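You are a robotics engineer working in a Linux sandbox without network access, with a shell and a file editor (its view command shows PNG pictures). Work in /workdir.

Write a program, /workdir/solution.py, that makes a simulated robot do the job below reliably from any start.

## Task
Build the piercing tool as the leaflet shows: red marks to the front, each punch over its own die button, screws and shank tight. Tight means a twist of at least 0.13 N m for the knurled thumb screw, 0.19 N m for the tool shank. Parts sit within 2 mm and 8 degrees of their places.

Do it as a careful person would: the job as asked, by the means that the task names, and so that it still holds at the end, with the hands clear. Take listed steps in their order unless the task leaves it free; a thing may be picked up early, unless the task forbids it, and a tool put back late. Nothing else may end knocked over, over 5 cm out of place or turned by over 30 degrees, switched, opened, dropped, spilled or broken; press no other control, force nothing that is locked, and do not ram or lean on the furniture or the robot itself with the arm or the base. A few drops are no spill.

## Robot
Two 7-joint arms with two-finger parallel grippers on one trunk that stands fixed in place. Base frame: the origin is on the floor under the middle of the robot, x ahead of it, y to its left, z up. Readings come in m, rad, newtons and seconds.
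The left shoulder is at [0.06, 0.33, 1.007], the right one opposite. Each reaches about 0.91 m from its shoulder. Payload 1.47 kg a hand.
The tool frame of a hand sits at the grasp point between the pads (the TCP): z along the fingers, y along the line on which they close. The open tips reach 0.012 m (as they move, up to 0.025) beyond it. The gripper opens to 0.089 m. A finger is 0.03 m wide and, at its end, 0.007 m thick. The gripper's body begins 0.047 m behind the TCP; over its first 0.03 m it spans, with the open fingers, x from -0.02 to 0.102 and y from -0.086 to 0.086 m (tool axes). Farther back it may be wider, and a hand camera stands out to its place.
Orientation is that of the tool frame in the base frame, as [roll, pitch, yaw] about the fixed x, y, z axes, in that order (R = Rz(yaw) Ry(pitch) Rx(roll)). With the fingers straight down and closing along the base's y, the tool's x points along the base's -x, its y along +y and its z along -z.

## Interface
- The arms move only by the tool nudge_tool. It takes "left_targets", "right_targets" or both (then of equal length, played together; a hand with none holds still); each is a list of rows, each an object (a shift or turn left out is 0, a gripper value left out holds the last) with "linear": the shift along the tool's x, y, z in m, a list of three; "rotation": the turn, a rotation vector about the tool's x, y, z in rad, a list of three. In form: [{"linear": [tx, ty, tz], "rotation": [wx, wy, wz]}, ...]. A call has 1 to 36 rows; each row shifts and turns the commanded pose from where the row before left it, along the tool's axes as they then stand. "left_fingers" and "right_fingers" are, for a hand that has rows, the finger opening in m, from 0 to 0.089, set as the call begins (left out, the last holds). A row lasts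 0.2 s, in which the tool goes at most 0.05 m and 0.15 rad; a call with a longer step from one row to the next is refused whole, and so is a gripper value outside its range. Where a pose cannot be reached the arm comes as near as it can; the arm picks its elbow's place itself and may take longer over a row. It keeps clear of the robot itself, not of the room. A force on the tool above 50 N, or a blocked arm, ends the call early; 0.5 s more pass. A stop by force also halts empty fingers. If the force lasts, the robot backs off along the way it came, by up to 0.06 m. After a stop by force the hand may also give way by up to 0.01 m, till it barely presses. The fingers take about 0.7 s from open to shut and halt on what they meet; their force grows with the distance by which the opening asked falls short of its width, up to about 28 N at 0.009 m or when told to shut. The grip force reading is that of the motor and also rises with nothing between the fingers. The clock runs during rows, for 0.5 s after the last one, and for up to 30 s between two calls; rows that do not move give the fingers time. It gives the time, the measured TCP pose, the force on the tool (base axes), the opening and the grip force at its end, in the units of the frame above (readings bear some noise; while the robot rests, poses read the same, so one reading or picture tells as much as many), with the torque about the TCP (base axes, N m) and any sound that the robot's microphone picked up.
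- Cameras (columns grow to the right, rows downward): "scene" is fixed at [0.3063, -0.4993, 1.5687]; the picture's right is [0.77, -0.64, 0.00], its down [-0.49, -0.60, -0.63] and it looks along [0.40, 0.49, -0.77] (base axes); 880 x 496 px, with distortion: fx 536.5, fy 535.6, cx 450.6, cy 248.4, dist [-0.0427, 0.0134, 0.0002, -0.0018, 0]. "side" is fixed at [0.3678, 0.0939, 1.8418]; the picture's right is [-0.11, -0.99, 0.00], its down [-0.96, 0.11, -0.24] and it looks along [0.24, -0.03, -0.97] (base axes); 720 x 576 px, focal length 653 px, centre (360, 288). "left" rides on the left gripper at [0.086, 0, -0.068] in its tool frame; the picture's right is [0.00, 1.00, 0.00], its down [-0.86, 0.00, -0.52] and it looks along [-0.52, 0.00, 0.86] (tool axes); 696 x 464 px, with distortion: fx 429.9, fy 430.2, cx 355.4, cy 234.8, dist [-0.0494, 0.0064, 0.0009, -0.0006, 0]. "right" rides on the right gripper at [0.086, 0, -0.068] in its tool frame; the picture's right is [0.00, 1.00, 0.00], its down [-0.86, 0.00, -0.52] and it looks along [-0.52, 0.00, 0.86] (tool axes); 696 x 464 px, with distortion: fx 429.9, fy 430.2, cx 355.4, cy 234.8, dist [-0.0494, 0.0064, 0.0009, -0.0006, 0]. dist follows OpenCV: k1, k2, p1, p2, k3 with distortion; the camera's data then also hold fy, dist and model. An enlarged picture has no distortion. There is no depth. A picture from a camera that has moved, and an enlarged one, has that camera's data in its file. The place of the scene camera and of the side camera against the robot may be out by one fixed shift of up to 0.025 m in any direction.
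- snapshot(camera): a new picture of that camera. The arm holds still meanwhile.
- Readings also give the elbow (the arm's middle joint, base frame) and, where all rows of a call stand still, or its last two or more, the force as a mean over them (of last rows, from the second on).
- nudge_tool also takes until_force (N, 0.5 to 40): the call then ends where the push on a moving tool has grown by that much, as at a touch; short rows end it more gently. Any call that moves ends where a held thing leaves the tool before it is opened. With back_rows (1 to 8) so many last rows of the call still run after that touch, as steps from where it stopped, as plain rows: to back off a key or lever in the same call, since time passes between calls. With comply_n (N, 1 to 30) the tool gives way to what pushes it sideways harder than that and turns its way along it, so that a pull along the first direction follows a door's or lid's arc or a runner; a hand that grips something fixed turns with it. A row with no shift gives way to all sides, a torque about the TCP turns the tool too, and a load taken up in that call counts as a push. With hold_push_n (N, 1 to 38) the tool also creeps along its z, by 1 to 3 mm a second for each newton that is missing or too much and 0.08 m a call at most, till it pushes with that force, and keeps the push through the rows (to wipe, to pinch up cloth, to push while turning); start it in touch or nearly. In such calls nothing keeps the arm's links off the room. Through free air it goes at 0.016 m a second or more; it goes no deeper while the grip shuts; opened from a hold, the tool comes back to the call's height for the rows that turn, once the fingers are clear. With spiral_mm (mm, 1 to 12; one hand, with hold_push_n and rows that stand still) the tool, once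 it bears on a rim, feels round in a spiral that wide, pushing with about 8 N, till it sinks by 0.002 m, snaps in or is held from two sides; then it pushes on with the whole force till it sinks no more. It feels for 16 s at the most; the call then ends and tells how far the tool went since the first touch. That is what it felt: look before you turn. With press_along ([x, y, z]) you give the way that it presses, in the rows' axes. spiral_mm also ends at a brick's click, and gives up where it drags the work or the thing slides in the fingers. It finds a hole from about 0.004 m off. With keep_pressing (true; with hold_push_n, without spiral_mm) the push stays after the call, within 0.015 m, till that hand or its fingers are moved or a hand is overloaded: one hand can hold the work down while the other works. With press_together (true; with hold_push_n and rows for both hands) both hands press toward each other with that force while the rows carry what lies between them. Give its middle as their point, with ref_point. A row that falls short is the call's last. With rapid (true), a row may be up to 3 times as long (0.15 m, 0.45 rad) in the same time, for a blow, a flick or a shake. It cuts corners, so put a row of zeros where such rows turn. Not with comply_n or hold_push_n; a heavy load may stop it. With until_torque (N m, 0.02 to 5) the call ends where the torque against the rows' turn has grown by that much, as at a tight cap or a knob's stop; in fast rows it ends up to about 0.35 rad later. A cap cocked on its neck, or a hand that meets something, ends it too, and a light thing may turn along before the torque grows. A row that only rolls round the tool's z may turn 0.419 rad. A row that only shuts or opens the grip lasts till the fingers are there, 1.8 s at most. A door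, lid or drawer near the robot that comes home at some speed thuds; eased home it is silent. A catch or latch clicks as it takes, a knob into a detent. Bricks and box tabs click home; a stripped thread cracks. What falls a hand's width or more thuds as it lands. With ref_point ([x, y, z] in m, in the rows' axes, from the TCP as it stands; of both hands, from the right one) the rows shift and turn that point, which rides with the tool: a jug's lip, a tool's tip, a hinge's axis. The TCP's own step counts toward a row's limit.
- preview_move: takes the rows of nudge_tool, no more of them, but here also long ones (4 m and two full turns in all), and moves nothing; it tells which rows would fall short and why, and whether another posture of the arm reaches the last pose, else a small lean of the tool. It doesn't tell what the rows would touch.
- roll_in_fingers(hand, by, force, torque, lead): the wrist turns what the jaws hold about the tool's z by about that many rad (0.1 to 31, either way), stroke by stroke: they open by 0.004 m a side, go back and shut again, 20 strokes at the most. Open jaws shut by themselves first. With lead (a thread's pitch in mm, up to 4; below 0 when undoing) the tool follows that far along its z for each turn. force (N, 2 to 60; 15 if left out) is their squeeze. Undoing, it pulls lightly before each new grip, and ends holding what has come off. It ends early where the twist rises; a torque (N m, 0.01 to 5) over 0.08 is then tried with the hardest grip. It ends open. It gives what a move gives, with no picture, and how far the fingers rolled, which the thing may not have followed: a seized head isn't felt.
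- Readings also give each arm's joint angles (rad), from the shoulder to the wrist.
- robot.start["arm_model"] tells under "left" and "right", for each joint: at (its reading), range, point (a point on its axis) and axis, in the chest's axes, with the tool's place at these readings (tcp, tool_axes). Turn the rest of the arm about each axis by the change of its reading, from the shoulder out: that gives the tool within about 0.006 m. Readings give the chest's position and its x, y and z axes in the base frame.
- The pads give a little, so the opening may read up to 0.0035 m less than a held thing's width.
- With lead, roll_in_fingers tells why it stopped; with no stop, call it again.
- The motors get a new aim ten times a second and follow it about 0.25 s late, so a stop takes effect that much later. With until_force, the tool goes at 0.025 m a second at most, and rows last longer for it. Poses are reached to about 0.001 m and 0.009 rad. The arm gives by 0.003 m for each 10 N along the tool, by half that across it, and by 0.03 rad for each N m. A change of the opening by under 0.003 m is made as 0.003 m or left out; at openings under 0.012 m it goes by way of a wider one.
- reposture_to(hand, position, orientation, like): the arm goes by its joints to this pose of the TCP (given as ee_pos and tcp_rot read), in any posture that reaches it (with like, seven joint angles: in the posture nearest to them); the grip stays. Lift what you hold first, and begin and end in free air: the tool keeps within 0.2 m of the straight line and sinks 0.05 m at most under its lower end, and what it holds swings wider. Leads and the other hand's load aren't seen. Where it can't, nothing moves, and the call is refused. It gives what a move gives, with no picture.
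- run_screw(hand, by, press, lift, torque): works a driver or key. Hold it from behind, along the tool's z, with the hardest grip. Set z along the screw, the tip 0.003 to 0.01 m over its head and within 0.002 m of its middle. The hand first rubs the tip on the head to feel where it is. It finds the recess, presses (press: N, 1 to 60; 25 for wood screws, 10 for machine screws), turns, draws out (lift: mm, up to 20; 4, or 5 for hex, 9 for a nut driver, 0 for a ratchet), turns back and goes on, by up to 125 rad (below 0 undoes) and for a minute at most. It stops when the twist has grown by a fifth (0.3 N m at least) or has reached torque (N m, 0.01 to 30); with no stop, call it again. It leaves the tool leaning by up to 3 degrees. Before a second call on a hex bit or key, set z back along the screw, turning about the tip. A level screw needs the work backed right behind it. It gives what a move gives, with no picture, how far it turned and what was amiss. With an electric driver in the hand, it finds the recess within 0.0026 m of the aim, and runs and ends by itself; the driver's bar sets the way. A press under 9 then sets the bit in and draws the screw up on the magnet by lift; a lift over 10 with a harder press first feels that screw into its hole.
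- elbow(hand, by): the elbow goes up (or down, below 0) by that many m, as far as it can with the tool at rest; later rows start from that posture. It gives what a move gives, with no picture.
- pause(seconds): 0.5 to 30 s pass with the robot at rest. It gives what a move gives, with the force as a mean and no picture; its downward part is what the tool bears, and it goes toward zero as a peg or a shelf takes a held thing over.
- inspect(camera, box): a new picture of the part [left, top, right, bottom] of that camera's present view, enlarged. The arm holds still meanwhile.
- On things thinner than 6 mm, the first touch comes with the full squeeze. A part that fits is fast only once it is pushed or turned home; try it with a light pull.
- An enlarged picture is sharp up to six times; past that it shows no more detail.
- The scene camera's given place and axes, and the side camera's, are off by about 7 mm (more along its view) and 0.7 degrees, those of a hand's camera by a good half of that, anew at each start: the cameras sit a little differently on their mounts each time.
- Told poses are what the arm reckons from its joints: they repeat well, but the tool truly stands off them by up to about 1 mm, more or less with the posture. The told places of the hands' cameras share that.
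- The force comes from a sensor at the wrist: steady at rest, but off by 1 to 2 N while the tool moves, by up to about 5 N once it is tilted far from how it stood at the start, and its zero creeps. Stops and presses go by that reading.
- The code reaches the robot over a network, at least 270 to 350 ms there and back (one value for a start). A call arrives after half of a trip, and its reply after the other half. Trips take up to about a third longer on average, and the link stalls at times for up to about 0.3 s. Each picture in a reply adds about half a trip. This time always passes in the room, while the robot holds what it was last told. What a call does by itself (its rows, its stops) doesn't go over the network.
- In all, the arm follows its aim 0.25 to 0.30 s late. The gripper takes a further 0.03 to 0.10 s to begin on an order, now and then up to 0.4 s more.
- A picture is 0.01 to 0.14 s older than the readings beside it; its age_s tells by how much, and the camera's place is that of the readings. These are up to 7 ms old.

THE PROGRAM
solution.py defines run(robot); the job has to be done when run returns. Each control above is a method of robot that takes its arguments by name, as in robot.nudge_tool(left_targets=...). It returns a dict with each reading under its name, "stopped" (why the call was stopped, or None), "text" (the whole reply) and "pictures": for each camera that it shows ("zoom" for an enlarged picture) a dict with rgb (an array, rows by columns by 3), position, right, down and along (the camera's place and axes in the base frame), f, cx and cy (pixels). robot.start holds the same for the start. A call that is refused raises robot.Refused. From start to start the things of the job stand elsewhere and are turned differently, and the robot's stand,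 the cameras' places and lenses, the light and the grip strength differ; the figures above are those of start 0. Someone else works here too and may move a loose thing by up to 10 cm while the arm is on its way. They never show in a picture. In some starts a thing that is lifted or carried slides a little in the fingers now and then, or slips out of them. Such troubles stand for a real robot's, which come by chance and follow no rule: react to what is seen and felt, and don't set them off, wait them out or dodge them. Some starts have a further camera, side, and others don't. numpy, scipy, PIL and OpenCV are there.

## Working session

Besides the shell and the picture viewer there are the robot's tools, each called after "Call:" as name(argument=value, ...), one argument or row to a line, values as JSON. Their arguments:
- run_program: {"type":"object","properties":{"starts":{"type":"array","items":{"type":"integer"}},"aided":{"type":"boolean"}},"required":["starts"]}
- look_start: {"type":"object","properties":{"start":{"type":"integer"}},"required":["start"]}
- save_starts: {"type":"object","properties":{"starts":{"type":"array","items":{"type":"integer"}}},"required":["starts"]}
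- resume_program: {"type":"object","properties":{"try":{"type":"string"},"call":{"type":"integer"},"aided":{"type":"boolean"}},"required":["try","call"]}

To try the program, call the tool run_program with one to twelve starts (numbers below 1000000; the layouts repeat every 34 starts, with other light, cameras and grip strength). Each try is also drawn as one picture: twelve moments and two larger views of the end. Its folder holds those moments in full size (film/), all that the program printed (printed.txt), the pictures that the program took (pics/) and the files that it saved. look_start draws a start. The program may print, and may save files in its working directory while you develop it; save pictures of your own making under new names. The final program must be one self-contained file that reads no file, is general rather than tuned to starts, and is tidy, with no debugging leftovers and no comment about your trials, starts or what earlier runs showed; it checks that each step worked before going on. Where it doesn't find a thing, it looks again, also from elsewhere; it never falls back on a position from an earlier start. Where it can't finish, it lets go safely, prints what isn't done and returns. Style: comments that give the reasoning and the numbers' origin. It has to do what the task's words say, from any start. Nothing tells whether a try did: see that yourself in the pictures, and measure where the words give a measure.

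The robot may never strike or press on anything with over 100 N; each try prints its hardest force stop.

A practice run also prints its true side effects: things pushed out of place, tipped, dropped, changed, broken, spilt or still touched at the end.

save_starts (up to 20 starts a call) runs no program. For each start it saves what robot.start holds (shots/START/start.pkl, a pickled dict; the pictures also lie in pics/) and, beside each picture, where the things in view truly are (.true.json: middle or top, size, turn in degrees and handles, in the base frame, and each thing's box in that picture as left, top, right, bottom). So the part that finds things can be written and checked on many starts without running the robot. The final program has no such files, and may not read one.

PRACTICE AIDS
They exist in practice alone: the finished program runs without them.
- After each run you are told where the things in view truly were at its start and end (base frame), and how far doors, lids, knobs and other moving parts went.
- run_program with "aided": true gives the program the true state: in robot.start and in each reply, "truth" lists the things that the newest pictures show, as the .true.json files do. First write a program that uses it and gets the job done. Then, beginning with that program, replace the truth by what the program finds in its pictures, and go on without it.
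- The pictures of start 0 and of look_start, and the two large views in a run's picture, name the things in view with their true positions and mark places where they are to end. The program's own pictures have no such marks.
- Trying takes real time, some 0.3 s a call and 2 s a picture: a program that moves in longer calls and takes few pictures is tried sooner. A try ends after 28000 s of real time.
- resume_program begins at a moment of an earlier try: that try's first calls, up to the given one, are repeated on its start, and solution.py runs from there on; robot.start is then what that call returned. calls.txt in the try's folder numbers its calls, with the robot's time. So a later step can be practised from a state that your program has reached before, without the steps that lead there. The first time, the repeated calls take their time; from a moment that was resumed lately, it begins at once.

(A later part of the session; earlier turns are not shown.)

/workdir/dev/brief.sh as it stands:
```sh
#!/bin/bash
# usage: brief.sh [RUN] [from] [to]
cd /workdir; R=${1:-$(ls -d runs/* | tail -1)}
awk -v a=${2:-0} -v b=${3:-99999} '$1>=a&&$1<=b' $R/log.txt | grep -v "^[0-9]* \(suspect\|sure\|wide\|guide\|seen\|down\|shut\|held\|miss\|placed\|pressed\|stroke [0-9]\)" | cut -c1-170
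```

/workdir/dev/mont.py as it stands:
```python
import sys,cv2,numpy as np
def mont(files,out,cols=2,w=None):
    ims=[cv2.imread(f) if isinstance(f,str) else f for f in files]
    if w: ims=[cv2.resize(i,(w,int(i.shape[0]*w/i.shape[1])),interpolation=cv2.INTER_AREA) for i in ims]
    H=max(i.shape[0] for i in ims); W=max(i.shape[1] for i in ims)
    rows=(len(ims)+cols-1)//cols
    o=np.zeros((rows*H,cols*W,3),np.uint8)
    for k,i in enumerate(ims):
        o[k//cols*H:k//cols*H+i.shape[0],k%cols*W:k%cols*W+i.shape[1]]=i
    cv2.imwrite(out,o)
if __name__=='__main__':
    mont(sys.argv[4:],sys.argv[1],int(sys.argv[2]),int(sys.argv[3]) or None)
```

```bash
cd /workdir && dev/brief.sh | head -120
```

```text
38 base [711.7 -20.1 761. ] yaw -89.97 tilt 0.00
38 tray [ 690.5 -266.4  763. ] yaw -94.75 tilt 0.00
38 rack [791.7 313.6 739. ] yaw -95.97 tilt 0.00
38 stand [564.   31.5 739. ] yaw -88.11 tilt 0.00
38 leaflet [902.5 -75.5 745. ] yaw -80.50 tilt 0.00
38 packing plate [664.7 326.2 755.4] yaw -96.09 tilt 0.61
38 die plate [750.2 317.4 755.7] yaw -96.04 tilt 0.57
38 stripper plate [819.4 276.7 755.1] yaw -95.11 tilt 10.83
38 punch holder [742.1 120.4 743.4] yaw 179.76 tilt 13.46
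38 backing plate [563.2  31.5 756.9] yaw -87.98 tilt 2.18
38 right [-0.98 -0.34 -3.66] [-0.11  0.24  0.3 ]
38 left [ 1.53 -2.72 -1.74] [0.55 0.26 0.05]
38 left dowel pin  0.1 r az110 l15 at [ 0  0 29] w8 d0.0 spare 136 73 tw -4 9 to [693  11 749] y0
54 went to [-0.5   0.6   0.53] [ 0.24  0.21 -0.06] [-2.6 -1.   4.4] None
57 right dowel pin  1.6 r az100 l35 at [ 0  2 34] w8 d0.0 spare 219 64 tw 4 76 to [731 -69 749] y-50
75 went to [-0.4   0.43  1.15] [ 0.24 -0.17 -0.23] [-3.4 -0.5  6.4] None
78 packing plate  15.2 l az180 l0 at [0 0 2] w56 d0.0 spare 120 202 tw -85 -44 to [567 200 739] y-60
92 set down [-1.21  0.6  -0.8 ] [ 0.04  0.06 -0.03] [-0.2  0.3  4.6] None
94 packing plate  7.0 r az180 l20 at [-28   0   7] w56 d3.0 spare 47 28 tw 19 -70 to [712 -20 761] y0
112 went to [-0.58 -0.32  3.28] [0.02 1.1  0.24] [-0.3 -0.5 -2.5] None
115 die plate  15.7 l az180 l25 at [-11   0   8] w56 d0.0 spare 35 265 tw -93 -57 to [567 200 739] y-60
129 set down [-0.68  0.46 -1.06] [ 0.44  0.06 -0.07] [-0.2  1.2  3.1] None
131 die plate  6.1 r az180 l10 at [18  0  7] w56 d0.7 spare 52 28 tw 18 -69 to [712 -20 767] y0
152 went to [ 0.2  -0.38  0.21] [-0.29 -0.03 -0.09] [-0.3 -0.1 -5. ] None
155 round die button  4.3 r az130 l45 at [-5  6 17] w17 d8.3 spare 320 136 tw -41 -22 to [712  23 767] y0
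174 went to [0.18 0.03 8.59] [-0.06  0.06 -0.28] [-0.3 -0.4  0. ] None
183 square die button  3.9 r az90 l35 at [ 0  9 15] w17 d8.3 spare 318 111 tw 25 39 to [712   0 767] y0
200 went to [-0.67  0.1   8.27] [0.16 0.26 0.15] [-0.4 -0.1  0.3] None
209 oblong die button  1.9 l az50 l30 at [ 6  7 14] w17 d8.3 spare 38 90 tw -7 14 to [712 -40 767] y0
229 went to [0.18 0.07 8.23] [ 0.15 -0.09  0.11] [-0.3  0.1  1.7] None
238 triangular die button  4.3 l az50 l45 at [ 5  6 17] w17 d8.3 spare 41 118 tw -14 17 to [712 -63 767] y0
257 went to [0.05 0.06 8.73] [0.02 0.08 0.07] [ 0.4 -0.3  0.4] None
266 stripper plate PUSH 15.6 l az95 l36 at [-37  51  15] w0 d0.0 spare 49 132 tw -2 -1 to [785 275 764] y45
273 pushed [2.4 1.1 2.8] None
284 found 0.86 [745.1 286.7 757. ] yaw -91.17 tilt 10.78
284   truth [([744.0, 286.0, 763.0], -91.0, 11)] mid [745.2 287.8 762.9] [0.02 0.19 0.98]
284 stripper plate  12.0 l az180 l0 at [0 0 3] w56 d0.0 spare 33 202 tw -89 -29 to [567 200 739] y-75
296 set down [-0.26 -0.44 -1.41] [ 0.13  0.08 -0.16] [ 0.6 -0.1 -3.3] stopped in row 20 (l
298 stripper plate  2.5 r az180 l20 at [6 0 9] w56 d0.0 spare 69 38 tw 38 -72 to [712 -20 780] y0
317 went to [-0.68  0.32 -0.28] [-0.23  0.28  0.16] [ 0.  -0.6 -1.9] None
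320 left thumb screw  0.2 r az120 l20 at [ 0  0 42] w20 d0.0 spare 171 60 tw -26 -4 to [731  11 761] y0
339 went to [-0.49 -0.16  0.94] [0.19 0.2  0.08] [-0.8  1.3  2.7] None
342 strokes 12.795045461618193 right 70.0 35.0 [ 6.33 -0.   72.08]
478 last stroke [-1.  -1.1 -0.4] [0.23 0.   0.15]
480 right thumb screw  0.0 r az90 l10 at [ 0  0 40] w20 d0.0 spare 140 73 tw 4 25 to [693 -51 761] y0
496 went to [-0.17  0.36  1.54] [ 0.09 -0.02  0.09] [-5.5 -2.8  4.9] None
499 strokes 7.486603070267794 left 110.0 29.999999999999996 [ 2.2  -6.05 69.14]
594 last stroke [0.  0.2 0.9] [-0.1   0.    0.02]
596 left die spring  1.5 r az120 l20 at [ 0  0 37] w26 d0.3 spare 96 54 tw -17 1 to [712  58 761] y0
613 went to [ 0.08  0.19 -0.01] [ 0.06 -0.06  0.05] [-2.2 -2.1  3.1] None
616 right die spring  0.8 r az140 l20 at [ 0  0 29] w26 d0.5 spare 91 108 tw -45 -36 to [712 -98 761] y0
635 went to [-0.42  0.5   0.02] [ 0.04 -0.05  0.13] [-2.9 -2.2  4.3] None
638 punch holder  0.6 l az100 l20 at [ 0  0 19] w10 d0.0 spare 55 50 tw 78 -43 to [712 -20 817] y0
649 TROUBLE punch holder it cannot be made out between the fingers
650 punch holder  0.0 l az100 l20 at [ 0  0 19] w9 d0.0 spare 37 50 tw -42 -43 to [712 -20 817] y0
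653 TROUBLE punch holder it cannot be made out between the fingers
654 punch holder  6.1 l az100 l20 at [ 0  0 19] w9 d0.0 spare 36 341 tw -42 -19 to [527 290 739] y0
659 set down [-0.4   0.26  1.68] [0.33 0.07 0.2 ] [-0.6  0.5 -1.2] stopped in row 18 (l
661 punch holder  0.1 l az70 l15 at [ 0  0 18] w10 d0.0 spare 323 48 tw 18 -9 to [712 -20 817] y0
684 went to [0.24 0.58 0.59] [ 0.13 -0.15  0.37] [-3.   1.6  1.8] None
687 round punch  1.6 r az110 l30 at [-2  6 48] w16 d5.3 spare 240 53 tw -2 -61 to [712  23 785] y60
702 went to [0.14 0.2  5.  ] [ 0.13 -0.09  0.22] [-0.3 -1.7 -0.5] None
705 square punch  3.3 l az20 l45 at [ 6  2 51] w16 d10.1 spare 49 110 tw 50 62 to [712   0 785] y0
723 went to [-0.1   0.24 10.71] [0.03 0.29 0.33] [-0.4  0.1  0.3] None
726 oblong punch  3.6 r az150 l35 at [-6  3 49] w16 d16.8 spare 222 119 tw -68 -48 to [712 -40 785] y0
742 went to [-0.56  0.61 16.21] [-0.21  0.04  0.14] [-0.2 -1.4 -0.7] None
745 triangular punch  2.2 r az160 l20 at [-8  3 51] w16 d1.5 spare 178 69 tw -73 -53 to [712 -63 785] y0
760 went to [ 0.05 -0.44  1.21] [-0.2   0.13 -0.3 ] [-0.2 -1.4 -0.9] None
763 backing plate  0.9 r az180 l25 at [-5  0  2] w36 d0.0 spare 164 39 tw -68 -72 to [712 -20 837] y0
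778 went to [-0.28 -0.27 -1.22] [0.15 0.16 0.14] [ 0.4  0.4 -1.8] None
781 tool shank  0.1 r az110 l15 at [ 0  0 16] w25 d0.0 spare 98 62 tw -16 6 to [712 -20 851] y0
795 went to [-0.26  0.54 -0.36] [0.21 0.19 0.05] [-1.7 -1.9  1. ] None
798 strokes 5.787608982891505 right 130.0 29.999999999999996 [12.44 -0.   41.05]
879 last stroke [-2.6 -1.  -0.3] [0.17 0.   0.37]
882 END
```

```bash
cd /workdir && R=runs/046_start9; awk '$1>=174&&$1<=183' $R/log.txt | cut -c1-150; awk '$1>=560&&$1<=596' $R/log.txt | cut -c1-170; awk '$1>=640&&$1<=660' $R/log.txt | cut -c1-150; awk '$1>=583&&$1<=596' $R/trace.txt | sed -E 's/\[[^]]*\] \[[^]]*\] F/F/' | cut -c1-330; python3 dev/mont.py v/m.png 2 696 $R/n0649_held.jpg $R/n0653_held.jpg $R/n0657*held.jpg $R/n0681_held.jpg 2>&1 | tail -1; ls $R | grep -E "n06[4-8]"
```

```text
174 went to [0.18 0.03 8.59] [-0.06  0.06 -0.28] [-0.3 -0.4  0. ] None
178 placed [-0.11  0.14 -0.11] [-0.01 -0.    2.01] 0.92 [np.float64(0.77)]
180 pressed 2.012252526085984 [-0.74  1.04  0.1 ] [ 0.13  0.02 -3.  ] [-0.3  0.1  4. ]
183 placed [-0.31  0.24  0.01] [-0.01 -0.01  1.02] 0.91 [np.float64(0.78)]
183 square die button  3.9 r az90 l35 at [ 0  9 15] w17 d8.3 spare 318 111 tw 25 39 to [712   0 767] y0
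561 placed [-0.2   0.59 -0.87] [-0.1  -0.01 -0.  ] 0.73 [np.float64(0.53)]
565 stroke 12 turned 110 [-0.8  1.1  0. ] [691.81 -50.45 758.73] None
569 stroke 13 turned 110 [-2.8  1.8 -0.1] [691.76 -50.37 758.73] None
573 stroke 14 turned 110 [-2.8  2.8 -0.7] [691.56 -50.25 758.73] None
575 placed [ 0.21  1.68 -0.29] [-0.02  0.01  0.02] 0.77 [np.float64(0.58)]
579 stroke 15 turned 110 [ 0.6  0.5 -1.7] [691.36 -50.05 758.44] None
583 stroke 16 turned 71 [0.1 0.5 0.1] [691.41 -50.02 758.44] stopped in row 11 (left hand): the torque grew by 
585 placed [ 0.29  1.83 -0.35] [-0.04  0.05 -0.  ] 0.74 [np.float64(0.54)]
589 stroke 17 turned 109 [ 0.9  0.5 -0.1] [691.41 -49.98 758.08] stopped in row 17 (left hand): the torque grew by 
591 placed [ 0.33  1.57 -0.81] [-0.01  0.03  0.01] 0.74 [np.float64(0.53)]
594 last stroke [0.  0.2 0.9] [-0.1   0.    0.02]
596 left die spring  1.5 r az120 l20 at [ 0  0 37] w26 d0.3 spare 96 54 tw -17 1 to [712  58 761] y0
641 seen [0.59 0.38 0.24] [0.33 0.3  0.04] 0.95
644 seen [-0.01 -0.26  0.07] [-0.22 -0.07  0.03] 0.94
645 down [ 0.2  -0.59 -0.11] [-0.18  0.19  0.08] [-0.6  0.4  0.9] None
646 shut [-0.5  0.2  0.9] 0.0096
649 held [ 0.06  0.69 -0.48] [ 0.51  0.11 -0.27] 0.28
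649 TROUBLE punch holder it cannot be made out between the fingers
650 punch holder  0.0 l az100 l20 at [ 0  0 19] w9 d0.0 spare 37 50 tw -42 -43 to [712 -20 817] y0
653 held [ 0.08  0.64 -0.51] [ 0.49  0.09 -0.27] 0.28
653 TROUBLE punch holder it cannot be made out between the fingers
654 punch holder  6.1 l az100 l20 at [ 0  0 19] w9 d0.0 spare 36 341 tw -42 -19 to [527 290 739] y0
657 held [ 0.14 -0.19 -3.27] [-0.38 -0.05 -0.13] 0.3
659 set down [-0.4   0.26  1.68] [0.33 0.07 0.2 ] [-0.6  0.5 -1.2] stopped in row 18 (l
583 1274.2 nudge l 1 {'left_fingers': 0.028} F [-0.1  0.1  0.4] T [-0.03 -0.01 -0.03] gap 0.0284 
584 1277.5 nudge l 12 {} F [-0.2  0.2  0.3] T [-0.07 -0.03 -0.02] gap 0.0284 
586 1279.7 nudge l 1 {} F [-0.2  0.2  0.4] T [-0.07 -0.02 -0.03] gap 0.0284 
587 1281.0 nudge l 1 {'left_fingers': 0.0} F [ 1.6 -1.6  0.6] T [0.01 0.   0.  ] gap 0.0201 
588 1286.5 nudge l 17 {'until_torque': 0.14040000000000002} F [0.5 0.5 0.5] T [ 0.04 -0.01 -0.04] gap 0.0195 stopped in row 17 (left hand): the torque grew by the amount asked; the commanded pose is now the measured one
589 1287.8 nudge l 1 {'left_fingers': 0.028} F [-0.4  0.   0.6] T [ 0.   -0.05  0.01] gap 0.0284 
590 1292.0 nudge l 17 {} F [-0.3  0.   0.6] T [-0.05 -0.02 -0.01] gap 0.0284 
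592 1294.2 nudge l 1 {} F [-0.1  0.2  0.4] T [-0.06 -0.02 -0.02] gap 0.0284 
593 1295.4 nudge l 1 {'left_fingers': 0.0} F [ 0.7 -1.6  0.8] T [-0.09 -0.01 -0.02] gap 0.0201 
594 1298.5 nudge l 11 {} F [0.  0.2 0.9] T [-0.1   0.    0.02] gap 0.0195 
595 1300.5 nudge l 6 {'left_fingers': 0.028} F [-0.4  0.1  0.7] T [-0.03 -0.02 -0.03] gap 0.0284 
596 1302.4 nudge l 5 {} F [-0.2 -0.1  0.3] T [-0.02 -0.03 -0.02] gap 0.0284 
AttributeError: 'NoneType' object has no attribute 'shape'
n0641_seen.jpg
n0644_seen.jpg
n0649_held.jpg
n0653_held.jpg
n0657_held.jpg
n0663_seen.jpg
n0666_seen.jpg
n0671_guide.jpg
n0671_held.jpg
n0679_guide.jpg
n0679_held.jpg
n0687_placed.jpg
```

```bash
cd /workdir && R=runs/046_start9; awk '$1>=455&&$1<=480 || $1>=499&&$1<=583' $R/trace.txt | grep -E "until_torque|^47[6-9]" | sed -E 's/\[[^]]*\] \[[^]]*\] F/F/' | cut -c1-150; awk '$1>=342&&$1<=596' $R/log.txt | grep -E "placed|stroke .*stopped" | cut -c1-120;  ls $R; python3 dev/mont.py v/m.png 2 696 $R/n0649_held.jpg $R/n0653_held.jpg $R/n0657*held.jpg $R/n0679_held.jpg 2>&1 | tail -1
```

```text
456 979.8 nudge r 12 {'until_torque': 0.14040000000000002} F [-0.6 -0.6 -0.2] T [ 0.17 -0.08  0.08] gap 0.0195 
462 990.5 nudge r 12 {'until_torque': 0.14040000000000002} F [-1.2 -0.2 -0.4] T [ 0.15 -0.1   0.05] gap 0.0201 
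466 999.4 nudge r 12 {'until_torque': 0.14040000000000002} F [ 0.  -1.2 -0.2] T [ 0.14 -0.08  0.01] gap 0.0195 stopped in row 10 (right hand): the tor
472 1007.6 nudge r 12 {'until_torque': 0.14040000000000002} F [-0.5 -1.7  0.3] T [ 0.21 -0.09 -0.07] gap 0.0195 stopped in row 2 (right hand): the tor
476 1011.8 nudge r 1 {} F [-0.6 -1.2 -0.3] T [ 0.16 -0.07 -0.04] gap 0.0284 
477 1013.1 nudge r 1 {'right_fingers': 0.0} F [-1.4 -1.  -0.3] T [ 0.17 -0.02 -0.08] gap 0.0195 
478 1016.1 nudge r 11 {} F [-1.  -1.1 -0.4] T [0.23 0.   0.15] gap 0.0201 
479 1018.4 nudge r 6 {'right_fingers': 0.028} F [-0.5 -1.  -0.3] T [ 0.12 -0.06  0.04] gap 0.0284 
508 1080.5 nudge l 17 {'until_torque': 0.14040000000000002} F [-1.9 -2.1 -1.3] T [ 0.02  0.03 -0.03] gap 0.0195 
512 1091.6 nudge l 17 {'until_torque': 0.14040000000000002} F [-2.  -1.8  0.2] T [-0.04  0.16 -0.04] gap 0.0195 
516 1102.7 nudge l 17 {'until_torque': 0.14040000000000002} F [-2.7  1.2  0.5] T [ 0.11  0.12 -0.01] gap 0.0201 
522 1115.4 nudge l 17 {'until_torque': 0.14040000000000002} F [ 1.8 -1.8 -4.1] T [ 0.02 -0.11  0.01] gap 0.0191 
526 1126.8 nudge l 17 {'until_torque': 0.14040000000000002} F [-2.2 -2.   0.4] T [-0.03  0.15 -0.04] gap 0.0201 
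530 1137.8 nudge l 17 {'until_torque': 0.14040000000000002} F [-2.5  1.7  0.4] T [ 0.04  0.04 -0.05] gap 0.0201 
536 1151.2 nudge l 17 {'until_torque': 0.14040000000000002} F [ 0.3  0.7 -4.2] T [ 0.09 -0.02 -0.01] gap 0.0191 
540 1163.0 nudge l 17 {'until_torque': 0.14040000000000002} F [-2.8  1.5  0.5] T [ 0.04  0.16 -0.02] gap 0.0195 
544 1175.2 nudge l 17 {'until_torque': 0.14040000000000002} F [-2.6  1.4 -2.6] T [ 0.04 -0.09  0.  ] gap 0.0201 
550 1189.5 nudge l 17 {'until_torque': 0.14040000000000002} F [ 0.1  0.2 -2.1] T [-0.02 -0.07 -0.02] gap 0.0191 
554 1200.6 nudge l 17 {'until_torque': 0.14040000000000002} F [ 1.4 -2.8  0.5] T [-0.02 -0.02  0.01] gap 0.0201 
558 1211.6 nudge l 17 {'until_torque': 0.14040000000000002} F [ 1.7 -2.1  0.3] T [ 0.   -0.06  0.02] gap 0.0201 
564 1224.9 nudge l 17 {'until_torque': 0.14040000000000002} F [-0.9  0.9  0.5] T [ 0.01 -0.01 -0.02] gap 0.0191 
568 1236.0 nudge l 17 {'until_torque': 0.14040000000000002} F [-2.9  1.8  0.6] T [ 0.05  0.02 -0.01] gap 0.0195 
572 1247.7 nudge l 17 {'until_torque': 0.14040000000000002} F [-3.2  2.9 -0.2] T [ 0.16 -0.02 -0.02] gap 0.0201 
578 1262.1 nudge l 17 {'until_torque': 0.14040000000000002} F [ 0.5  0.2 -1.2] T [ 0.04 -0.04 -0.02] gap 0.0191 
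582 1272.9 nudge l 17 {'until_torque': 0.14040000000000002} F [0.  0.6 0.5] T [ 0.03 -0.04 -0.18] gap 0.0191 stopped in row 11 (left hand): the torque
342 placed [-0.17 -0.19  0.08] [ 0.03 -0.04 -0.01] 0.82 [np.float64(0.61), np.float64(0.53), np.float64(0.44), np.float6
361 placed [-0.13 -0.26 -0.6 ] [ 0.02 -0.01  0.02] 0.8 [np.float64(0.63)]
375 placed [ 0.01 -0.03 -0.76] [-0. -0.  0.] 0.77 [np.float64(0.58)]
389 placed [-0.06 -0.34 -0.22] [ 0.07 -0.01  0.  ] 0.8 [np.float64(0.57)]
403 placed [ 0.06 -0.33 -0.65] [ 0.05  0.02 -0.  ] 0.81 [np.float64(0.59)]
417 placed [ 0.08 -0.23 -0.4 ] [0.06 0.02 0.  ] 0.81 [np.float64(0.64)]
431 placed [ 0.3  -0.38 -0.54] [0.07 0.04 0.  ] 0.79 [np.float64(0.57)]
445 placed [-0.07 -0.59 -0.3 ] [ 0.07 -0.01  0.02] 0.79 [np.float64(0.6)]
459 placed [ 0.19 -0.64 -0.49] [ 0.1   0.02 -0.01] 0.79 [np.float64(0.6)]
467 stroke 25 turned 62 [0.6 0.  0.1] [729.98  12.08 757.  ] stopped in row 10 (right hand): the torque grew by
469 placed [ 0.28 -0.51 -1.08] [ 0.07  0.04 -0.01] 0.78 [np.float64(0.55)]
473 stroke 26 turned 0 [-0.2 -0.5  0.6] [730.02  12.08 756.04] stopped in row 2 (right hand): the torque grew by 
475 placed [ 0.16 -0.47  0.06] [0.08 0.02 0.  ] 0.8 [np.float64(0.61)]
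499 placed [ 0.03 -0.12  0.73] [ 0.03 -0.    0.  ] 0.84 [np.float64(0.62), np.float64(0.61), np.float64(0.37), np.float6
519 placed [ 0.03  0.41 -0.84] [-0.08  0.02  0.01] 0.76 [np.float64(0.6)]
533 placed [ 0.13  0.56 -0.59] [-0.09  0.03  0.  ] 0.73 [np.float64(0.52)]
547 placed [ 0.22  1.7  -0.04] [-0.02  0.04  0.01] 0.75 [np.float64(0.58)]
561 placed [-0.2   0.59 -0.87] [-0.1  -0.01 -0.  ] 0.73 [np.float64(0.53)]
575 placed [ 0.21  1.68 -0.29] [-0.02  0.01  0.02] 0.77 [np.float64(0.58)]
583 stroke 16 turned 71 [0.1 0.5 0.1] [691.41 -50.02 758.44] stopped in row 11 (left hand): the torque grew by 
585 placed [ 0.29  1.83 -0.35] [-0.04  0.05 -0.  ] 0.74 [np.float64(0.54)]
589 stroke 17 turned 109 [ 0.9  0.5 -0.1] [691.41 -49.98 758.08] stopped in row 17 (left hand): the torque grew by 
591 placed [ 0.33  1.57 -0.81] [-0.01  0.03  0.01] 0.74 [np.float64(0.53)]
calls.txt
film
film.png
log.txt
n0041_seen.jpg
n0044_seen.jpg
n0049_guide.jpg
n0049_held.jpg
n0053_guide.jpg
n0053_held.jpg
n0057_placed.jpg
n0059_seen.jpg
n0062_seen.jpg
n0067_guide.jpg
n0067_held.jpg
n0071_guide.jpg
n0071_held.jpg
n0078_placed.jpg
n0082_seen.jpg
n0085_seen.jpg
n0090_held.jpg
n0098_seen.jpg
n0101_seen.jpg
n0107_guide.jpg
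n0107_held.jpg
n0111_guide.jpg
n0111_held.jpg
n0115_placed.jpg
n0119_seen.jpg
n0122_seen.jpg
n0127_held.jpg
n0134_seen.jpg
n0137_seen.jpg
n0143_guide.jpg
n0143_held.jpg
n0146_guide.jpg
n0146_held.jpg
n0155_placed.jpg
n0158_seen.jpg
n0161_seen.jpg
n0167_guide.jpg
n0167_held.jpg
n0173_guide.jpg
n0173_held.jpg
n0178_placed.jpg
n0183_placed.jpg
n0185_seen.jpg
n0188_seen.jpg
n0194_guide.jpg
n0194_held.jpg
n0199_guide.jpg
n0199_held.jpg
n0204_placed.jpg
n0209_placed.jpg
n0213_seen.jpg
n0216_seen.jpg
n0221_guide.jpg
n0221_held.jpg
n0224_guide.jpg
n0224_held.jpg
n0233_placed.jpg
n0238_placed.jpg
n0240_seen.jpg
n0243_seen.jpg
n0248_guide.jpg
n0248_held.jpg
n0252_guide.jpg
n0252_held.jpg
n0261_placed.jpg
n0266_placed.jpg
n0268_seen.jpg
n0271_seen.jpg
n0277_wide.jpg
n0278_suspect.jpg
n0284_sure.jpg
n0286_seen.jpg
n0289_seen.jpg
n0294_held.jpg
n0301_seen.jpg
n0304_seen.jpg
n0309_guide.jpg
n0309_held.jpg
n0312_guide.jpg
n0312_held.jpg
n0320_placed.jpg
n0323_seen.jpg
n0326_seen.jpg
n0331_guide.jpg
n0331_held.jpg
n0338_guide.jpg
n0338_held.jpg
n0342_placed.jpg
n0344_seen.jpg
n0347_seen.jpg
n0361_placed.jpg
n0375_placed.jpg
n0389_placed.jpg
n0403_placed.jpg
n0417_placed.jpg
n0431_placed.jpg
n0445_placed.jpg
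n0459_placed.jpg
n0469_placed.jpg
n0475_placed.jpg
n0483_seen.jpg
n0486_seen.jpg
n0491_guide.jpg
n0491_held.jpg
n0495_guide.jpg
n0495_held.jpg
n0499_placed.jpg
n0502_seen.jpg
n0505_seen.jpg
n0519_placed.jpg
n0533_placed.jpg
n0547_placed.jpg
n0561_placed.jpg
n0575_placed.jpg
n0585_placed.jpg
n0591_placed.jpg
n0599_seen.jpg
n0602_seen.jpg
n0607_guide.jpg
n0607_held.jpg
n0612_guide.jpg
n0612_held.jpg
n0616_placed.jpg
n0618_seen.jpg
n0621_seen.jpg
n0626_guide.jpg
n0626_held.jpg
n0631_guide.jpg
n0631_held.jpg
n0638_placed.jpg
n0641_seen.jpg
n0644_seen.jpg
n0649_held.jpg
n0653_held.jpg
n0657_held.jpg
n0663_seen.jpg
n0666_seen.jpg
n0671_guide.jpg
n0671_held.jpg
n0679_guide.jpg
n0679_held.jpg
n0687_placed.jpg
n0690_seen.jpg
n0693_seen.jpg
n0698_guide.jpg
n0698_held.jpg
n0701_guide.jpg
n0701_held.jpg
n0705_placed.jpg
n0709_seen.jpg
n0712_seen.jpg
n0717_guide.jpg
n0717_held.jpg
n0722_guide.jpg
n0722_held.jpg
n0726_placed.jpg
n0730_seen.jpg
n0733_seen.jpg
n0738_guide.jpg
n0738_held.jpg
n0741_guide.jpg
n0741_held.jpg
n0745_placed.jpg
n0747_seen.jpg
n0750_seen.jpg
n0755_guide.jpg
n0755_held.jpg
n0759_guide.jpg
n0759_held.jpg
n0763_placed.jpg
n0765_seen.jpg
n0768_seen.jpg
n0773_guide.jpg
n0773_held.jpg
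n0777_guide.jpg
n0777_held.jpg
n0781_placed.jpg
n0783_seen.jpg
n0786_seen.jpg
n0791_guide.jpg
n0791_held.jpg
n0794_guide.jpg
n0794_held.jpg
n0798_placed.jpg
n0801_seen.jpg
n0804_seen.jpg
n0818_placed.jpg
n0832_placed.jpg
n0846_placed.jpg
n0860_placed.jpg
n0870_placed.jpg
n0876_placed.jpg
pics
printed.txt
solution.py
state_0038.pkl
state_0057.pkl
state_0078.pkl
state_0115.pkl
state_0155.pkl
state_0183.pkl
state_0209.pkl
state_0238.pkl
state_0266.pkl
state_0320.pkl
state_0480.pkl
state_0596.pkl
state_0616.pkl
state_0638.pkl
state_0687.pkl
state_0705.pkl
state_0726.pkl
state_0745.pkl
state_0763.pkl
state_0781.pkl
state_0881.pkl
trace.txt
views.pkl
```

View /workdir/v/m.png

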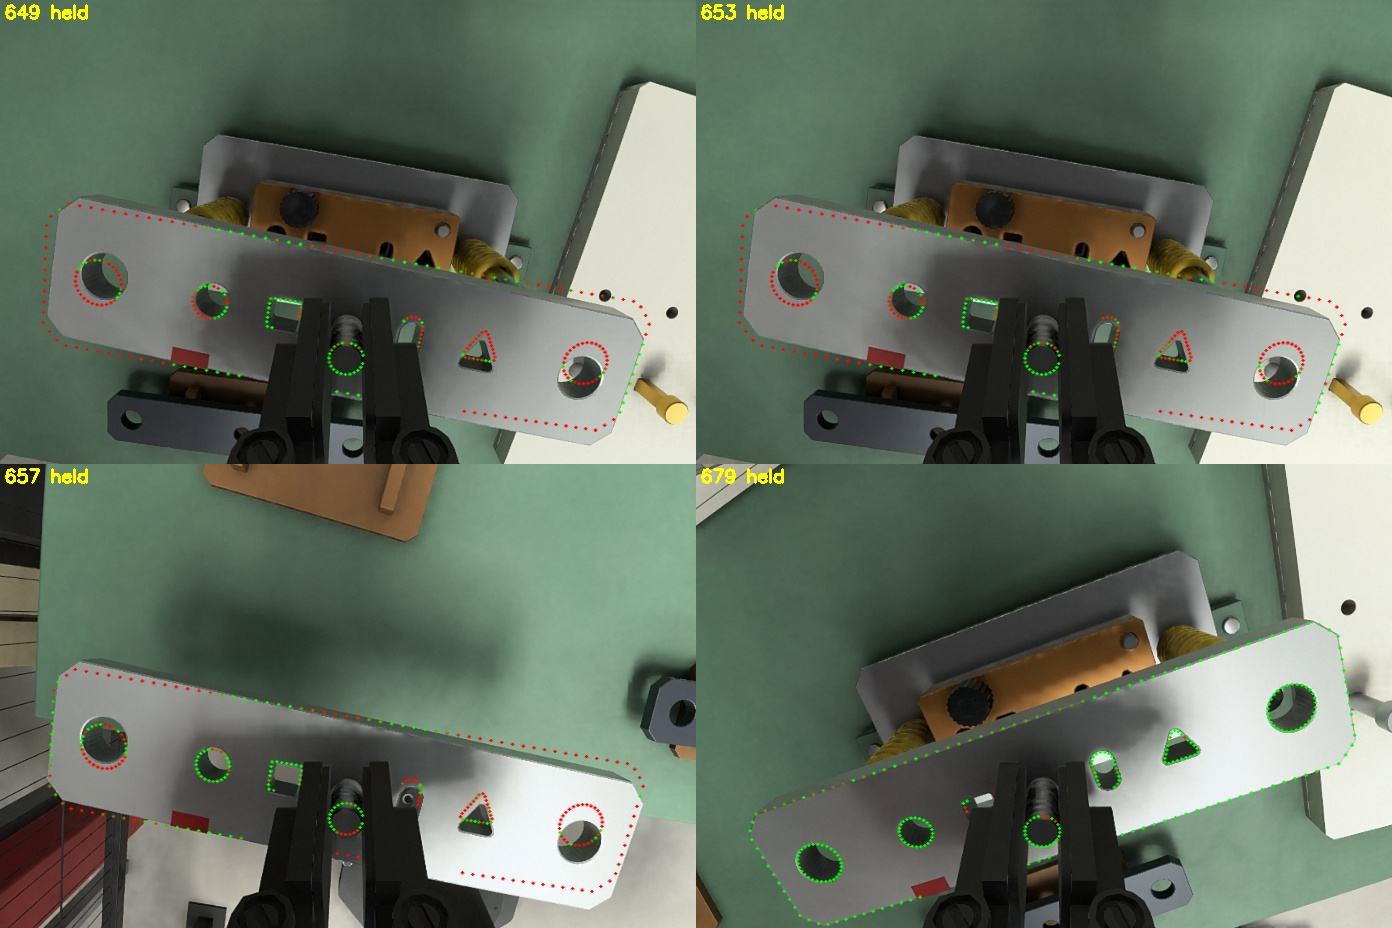

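```bash
cd /workdir && R=runs/046_start9; awk '$1>=571&&$1<=596' $R/trace.txt | sed -E "s/'until_torque': 0.14[0-9]*/UT/; s/stopped in row ([0-9]+).*/STOP \1/" | cut -c1-210; awk '$1>=499&&$1<=596' $R/log.txt | grep -E "stroke " | cut -c1-90; cat $R/printed.txt | tail -5
```

```text
571 1242.7 nudge l 1 {'left_fingers': 0.0} [685.7 -53.2 829.3] [ 0.74  0.9  -0.14  1.24 -0.48  0.78  1.32] F [ 0.3 -0.2  0.5] T [-0.07  0.02 -0.03] gap 0.0201 
572 1247.7 nudge l 17 {UT} [692.3 -43.8 827.9] [-0.08  1.18  0.93  1.11 -0.43  0.91 -1.01] F [-3.2  2.9 -0.2] T [ 0.16 -0.02 -0.02] gap 0.0201 
573 1250.2 nudge l 1 {'left_fingers': 0.028} [692.3 -43.8 827. ] [-0.07  1.18  0.93  1.11 -0.43  0.91 -1.01] F [-0.4  0.1  0.5] T [-0.01 -0.04  0.01] gap 0.0284 
574 1254.4 nudge l 17 {} [685.5 -53.2 830.5] [ 0.76  0.9  -0.17  1.24 -0.45  0.78  1.3 ] F [0.  0.  0.3] T [-0.05 -0.02 -0.01] gap 0.0284 
576 1256.7 nudge l 1 {} [685.7 -52.2 827.8] [ 0.76  0.9  -0.17  1.24 -0.45  0.77  1.3 ] F [ 0.  -0.1  0.5] T [-0.03  0.    0.  ] gap 0.0284 
577 1257.9 nudge l 1 {'left_fingers': 0.0} [686.  -53.1 828.8] [ 0.76  0.9  -0.17  1.24 -0.45  0.77  1.3 ] F [ 0.8 -1.   0.9] T [-0.07 -0.02 -0.02] gap 0.0195 
578 1262.1 nudge l 17 {UT} [692.  -44.2 827.6] [-0.08  1.17  0.92  1.13 -0.43  0.89 -1.01] F [ 0.5  0.2 -1.2] T [ 0.04 -0.04 -0.02] gap 0.0191 
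579 1263.4 nudge l 1 {'left_fingers': 0.028} [692.2 -43.8 829. ] [-0.08  1.17  0.92  1.13 -0.43  0.9  -1.01] F [-0.1 -0.3  0.5] T [ 0.02 -0.01 -0.01] gap 0.0284 
580 1267.6 nudge l 17 {} [685.4 -53.3 829. ] [ 0.74  0.9  -0.15  1.24 -0.47  0.78  1.31] F [0.2 0.1 0.2] T [-0.06  0.01 -0.01] gap 0.0284 
581 1269.3 nudge l 1 {'left_fingers': 0.0} [685.3 -53.3 828.9] [ 0.74  0.9  -0.15  1.24 -0.47  0.78  1.31] F [0.3 0.1 0.3] T [-0.07  0.03 -0.02] gap 0.0201 
582 1272.9 nudge l 17 {UT} [688.2 -44.7 827.9] [ 0.04  0.89  0.58  1.5  -0.45  0.41 -0.18] F [0.  0.6 0.5] T [ 0.03 -0.04 -0.18] gap 0.0191 STOP 11
583 1274.2 nudge l 1 {'left_fingers': 0.028} [688.2 -44.7 827.9] [ 0.04  0.89  0.58  1.5  -0.45  0.41 -0.18] F [-0.1  0.1  0.4] T [-0.03 -0.01 -0.03] gap 0.0284 
584 1277.5 nudge l 12 {} [685.1 -52.7 828.3] [ 0.77  0.9  -0.19  1.25 -0.43  0.76  1.3 ] F [-0.2  0.2  0.3] T [-0.07 -0.03 -0.02] gap 0.0284 
586 1279.7 nudge l 1 {} [685.1 -52.8 828.3] [ 0.77  0.9  -0.19  1.25 -0.43  0.76  1.3 ] F [-0.2  0.2  0.4] T [-0.07 -0.02 -0.03] gap 0.0284 
587 1281.0 nudge l 1 {'left_fingers': 0.0} [685.5 -53.3 828.5] [ 0.77  0.9  -0.19  1.24 -0.43  0.77  1.3 ] F [ 1.6 -1.6  0.6] T [0.01 0.   0.  ] gap 0.0201 
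588 1286.5 nudge l 17 {UT} [692.2 -42.5 827.4] [-0.07  1.16  0.89  1.13 -0.38  0.89 -1.03] F [0.5 0.5 0.5] T [ 0.04 -0.01 -0.04] gap 0.0195 STOP 17
589 1287.8 nudge l 1 {'left_fingers': 0.028} [692.2 -42.2 827.6] [-0.07  1.15  0.88  1.14 -0.38  0.88 -1.02] F [-0.4  0.   0.6] T [ 0.   -0.05  0.01] gap 0.0284 
590 1292.0 nudge l 17 {} [685.3 -53.1 828.1] [ 0.81  0.91 -0.24  1.25 -0.37  0.76  1.27] F [-0.3  0.   0.6] T [-0.05 -0.02 -0.01] gap 0.0284 
592 1294.2 nudge l 1 {} [685.2 -52.1 827.2] [ 0.81  0.91 -0.24  1.25 -0.37  0.75  1.27] F [-0.1  0.2  0.4] T [-0.06 -0.02 -0.02] gap 0.0284 
593 1295.4 nudge l 1 {'left_fingers': 0.0} [685.4 -53.2 827.7] [ 0.81  0.91 -0.24  1.25 -0.37  0.75  1.27] F [ 0.7 -1.6  0.8] T [-0.09 -0.01 -0.02] gap 0.0201 
594 1298.5 nudge l 11 {} [685.6 -48.1 827. ] [ 0.52  0.77  0.04  1.54 -0.42  0.35  0.59] F [0.  0.2 0.9] T [-0.1   0.    0.02] gap 0.0195 
595 1300.5 nudge l 6 {'left_fingers': 0.028} [685.1 -46.8 826.3] [ 0.43  0.77  0.13  1.55 -0.42  0.32  0.43] F [-0.4  0.1  0.7] T [-0.03 -0.02 -0.03] gap 0.0284 
596 1302.4 nudge l 5 {} [686.  -47.4 851. ] [ 0.42  0.73  0.15  1.55 -0.4   0.37  0.41] F [-0.2 -0.1  0.3] T [-0.02 -0.03 -0.02] gap 0.0284 
509 stroke 0 turned 110 [-1.6 -1.6 -1.5] [692.46 -50.16 761.07] None
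513 stroke 1 turned 110 [-1.7 -1.8 -0.1] [692.35 -50.27 761.07] None
517 stroke 2 turned 110 [-2.4  1.2 -0.1] [692.23 -50.39 761.07] None
523 stroke 3 turned 110 [ 1.8 -1.7 -4.3] [692.06 -50.31 760.23] None
527 stroke 4 turned 110 [-2.  -2.   0.1] [692.19 -50.43 760.23] None
531 stroke 5 turned 110 [-2.4  1.8 -0.1] [692.05 -50.57 760.23] None
537 stroke 6 turned 110 [ 0.4  0.8 -4.6] [691.88 -50.44 759.64] None
541 stroke 7 turned 110 [-2.5  1.8  0.4] [691.91 -50.39 759.64] None
545 stroke 8 turned 110 [-2.5  1.8 -3.3] [691.74 -50.26 759.64] None
551 stroke 9 turned 110 [ 0.4  0.1 -2.3] [691.56 -50.13 759.6 ] None
555 stroke 10 turned 110 [ 1.5 -2.6  0.2] [691.59 -50.13 759.6 ] None
559 stroke 11 turned 110 [ 1.7 -2.   0. ] [691.69 -50.31 759.6 ] None
565 stroke 12 turned 110 [-0.8  1.1  0. ] [691.81 -50.45 758.73] None
569 stroke 13 turned 110 [-2.8  1.8 -0.1] [691.76 -50.37 758.73] None
573 stroke 14 turned 110 [-2.8  2.8 -0.7] [691.56 -50.25 758.73] None
579 stroke 15 turned 110 [ 0.6  0.5 -1.7] [691.36 -50.05 758.44] None
583 stroke 16 turned 71 [0.1 0.5 0.1] [691.41 -50.02 758.44] stopped in row 11 (left hand)
589 stroke 17 turned 109 [ 0.9  0.5 -0.1] [691.41 -49.98 758.08] stopped in row 17 (left h
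594 last stroke [0.  0.2 0.9] [-0.1   0.    0.02]
punch holder: it cannot be made out between the fingers
punch holder: it cannot be made out between the fingers
undone []
```

```bash
cd /workdir && R=runs/046_start9; python3 dev/mont.py v/m.png 4 460 $R/n0499_placed.jpg $R/n0547_placed.jpg $R/n0575_placed.jpg $R/n0591_placed.jpg $R/n0342_placed.jpg $R/n0403_placed.jpg $R/n0459_placed.jpg $R/n0475_placed.jpg; for r in runs/0{27,28,29,30,35,36,41}*; do echo $r; grep -E "stroke .*stopped|last stroke|strokes" $r/log.txt | sed -E 's/\[[^]]*\] \[[^]]*\] stopped in row ([0-9]+).*/ row \1/' | cut -c1-90 | tr '\n' ';'; echo; done
```

```text
runs/027_start2
299 stroke 11 gap 25.0 turned 50 twist -0.214  row 8;
runs/028_start1

runs/028_start3
477 strokes 12.472133851659652 left 70.0 14.999999999999995 [-1.09 -2.98 71.02];738 strokes 12.472133851659652 left 70.0 14.999999999999995 [-1.09 -2.98 71.02];802 strokes 7.016167875707243 left 119.99999999999999 29.999999999999996 [ 2.2  -6.05 69.1;961 strokes 7.016167875707243 left 119.99999999999999 29.999999999999996 [ 2.2  -6.05 69.1;1123 strokes 7.016167875707243 left 119.99999999999999 29.999999999999996 [ 2.2  -6.05 69.;1290 strokes 7.016167875707243 left 119.99999999999999 29.999999999999996 [ 2.2  -6.05 69.;1535 strokes 5.699607173743567 left 130.0 25.0 [ 6.76 -8.06 40.9 ];
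runs/029_start1

runs/030_start1

runs/035_start4
329 strokes 7.591619358603568 left 119.99999999999999 0.0 [ 0.    0.   64.99];403 stroke 14 turned 117  row 18;409 stroke 15 turned 3  row 3;414 last stroke [ 1.1 -1.1  1.6] [ 0.18 -0.03  0.17];438 strokes 6.871534795945626 left 119.99999999999999 14.999999999999998 [ 1.12 -6.37 68.0;512 stroke 14 turned 118  row 18;518 stroke 15 turned 3  row 3;523 last stroke [ 0.8 -1.5  0.2] [0.17 0.06 0.18];734 strokes 4.976659505562566 left 160.0 14.999999999999998 [ 5.58 -3.22 39.92];786 stroke 9 turned 11  row 3;792 stroke 10 turned 4  row 3;797 last stroke [-2.7  0.2  3.1] [0.08 0.11 0.3 ];
runs/036_start0
340 strokes 13.056003428471197 left 70.0 9.999999999999998 [-1.48 -4.08 67.22];466 stroke 25 turned 60  row 10;472 stroke 26 turned 1  row 2;477 last stroke [-3.3 -1.9  0.6] [0.11 0.   0.12];502 strokes 7.015752846583629 left 119.99999999999999 29.999999999999996 [ 2.2  -6.05 69.1;582 stroke 15 turned 18  row 5;602 stroke 19 turned 1  row 2;614 stroke 21 turned 0  row 2;620 stroke 22 turned 1  row 2;625 last stroke [-1.5 -1.1  0.9] [0.05 0.11 0.19];
runs/036_start9

runs/041_start3
325 strokes 13.105840972689801 left 70.0 9.999999999999998 [-1.48 -4.08 67.22];455 stroke 26 turned 13  row 4;461 stroke 27 turned 19  row 5;466 last stroke [-0.1 -2.3  0.1] [ 0.05 -0.16  0.01];486 strokes 7.015623690889926 left 119.99999999999999 29.999999999999996 [ 2.2  -6.05 69.1;566 stroke 15 turned 20  row 6;572 stroke 16 turned 1  row 2;577 last stroke [-0.1 -1.2  0. ] [ 0.01 -0.07  0.19];798 strokes 5.7025975688153725 left 130.0 25.0 [ 6.76 -8.06 40.9 ];858 stroke 11 turned 47  row 8;864 stroke 12 turned 11  row 3;869 last stroke [ 0.1 -0.3  0. ] [-0.04 -0.16  0.19];
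```

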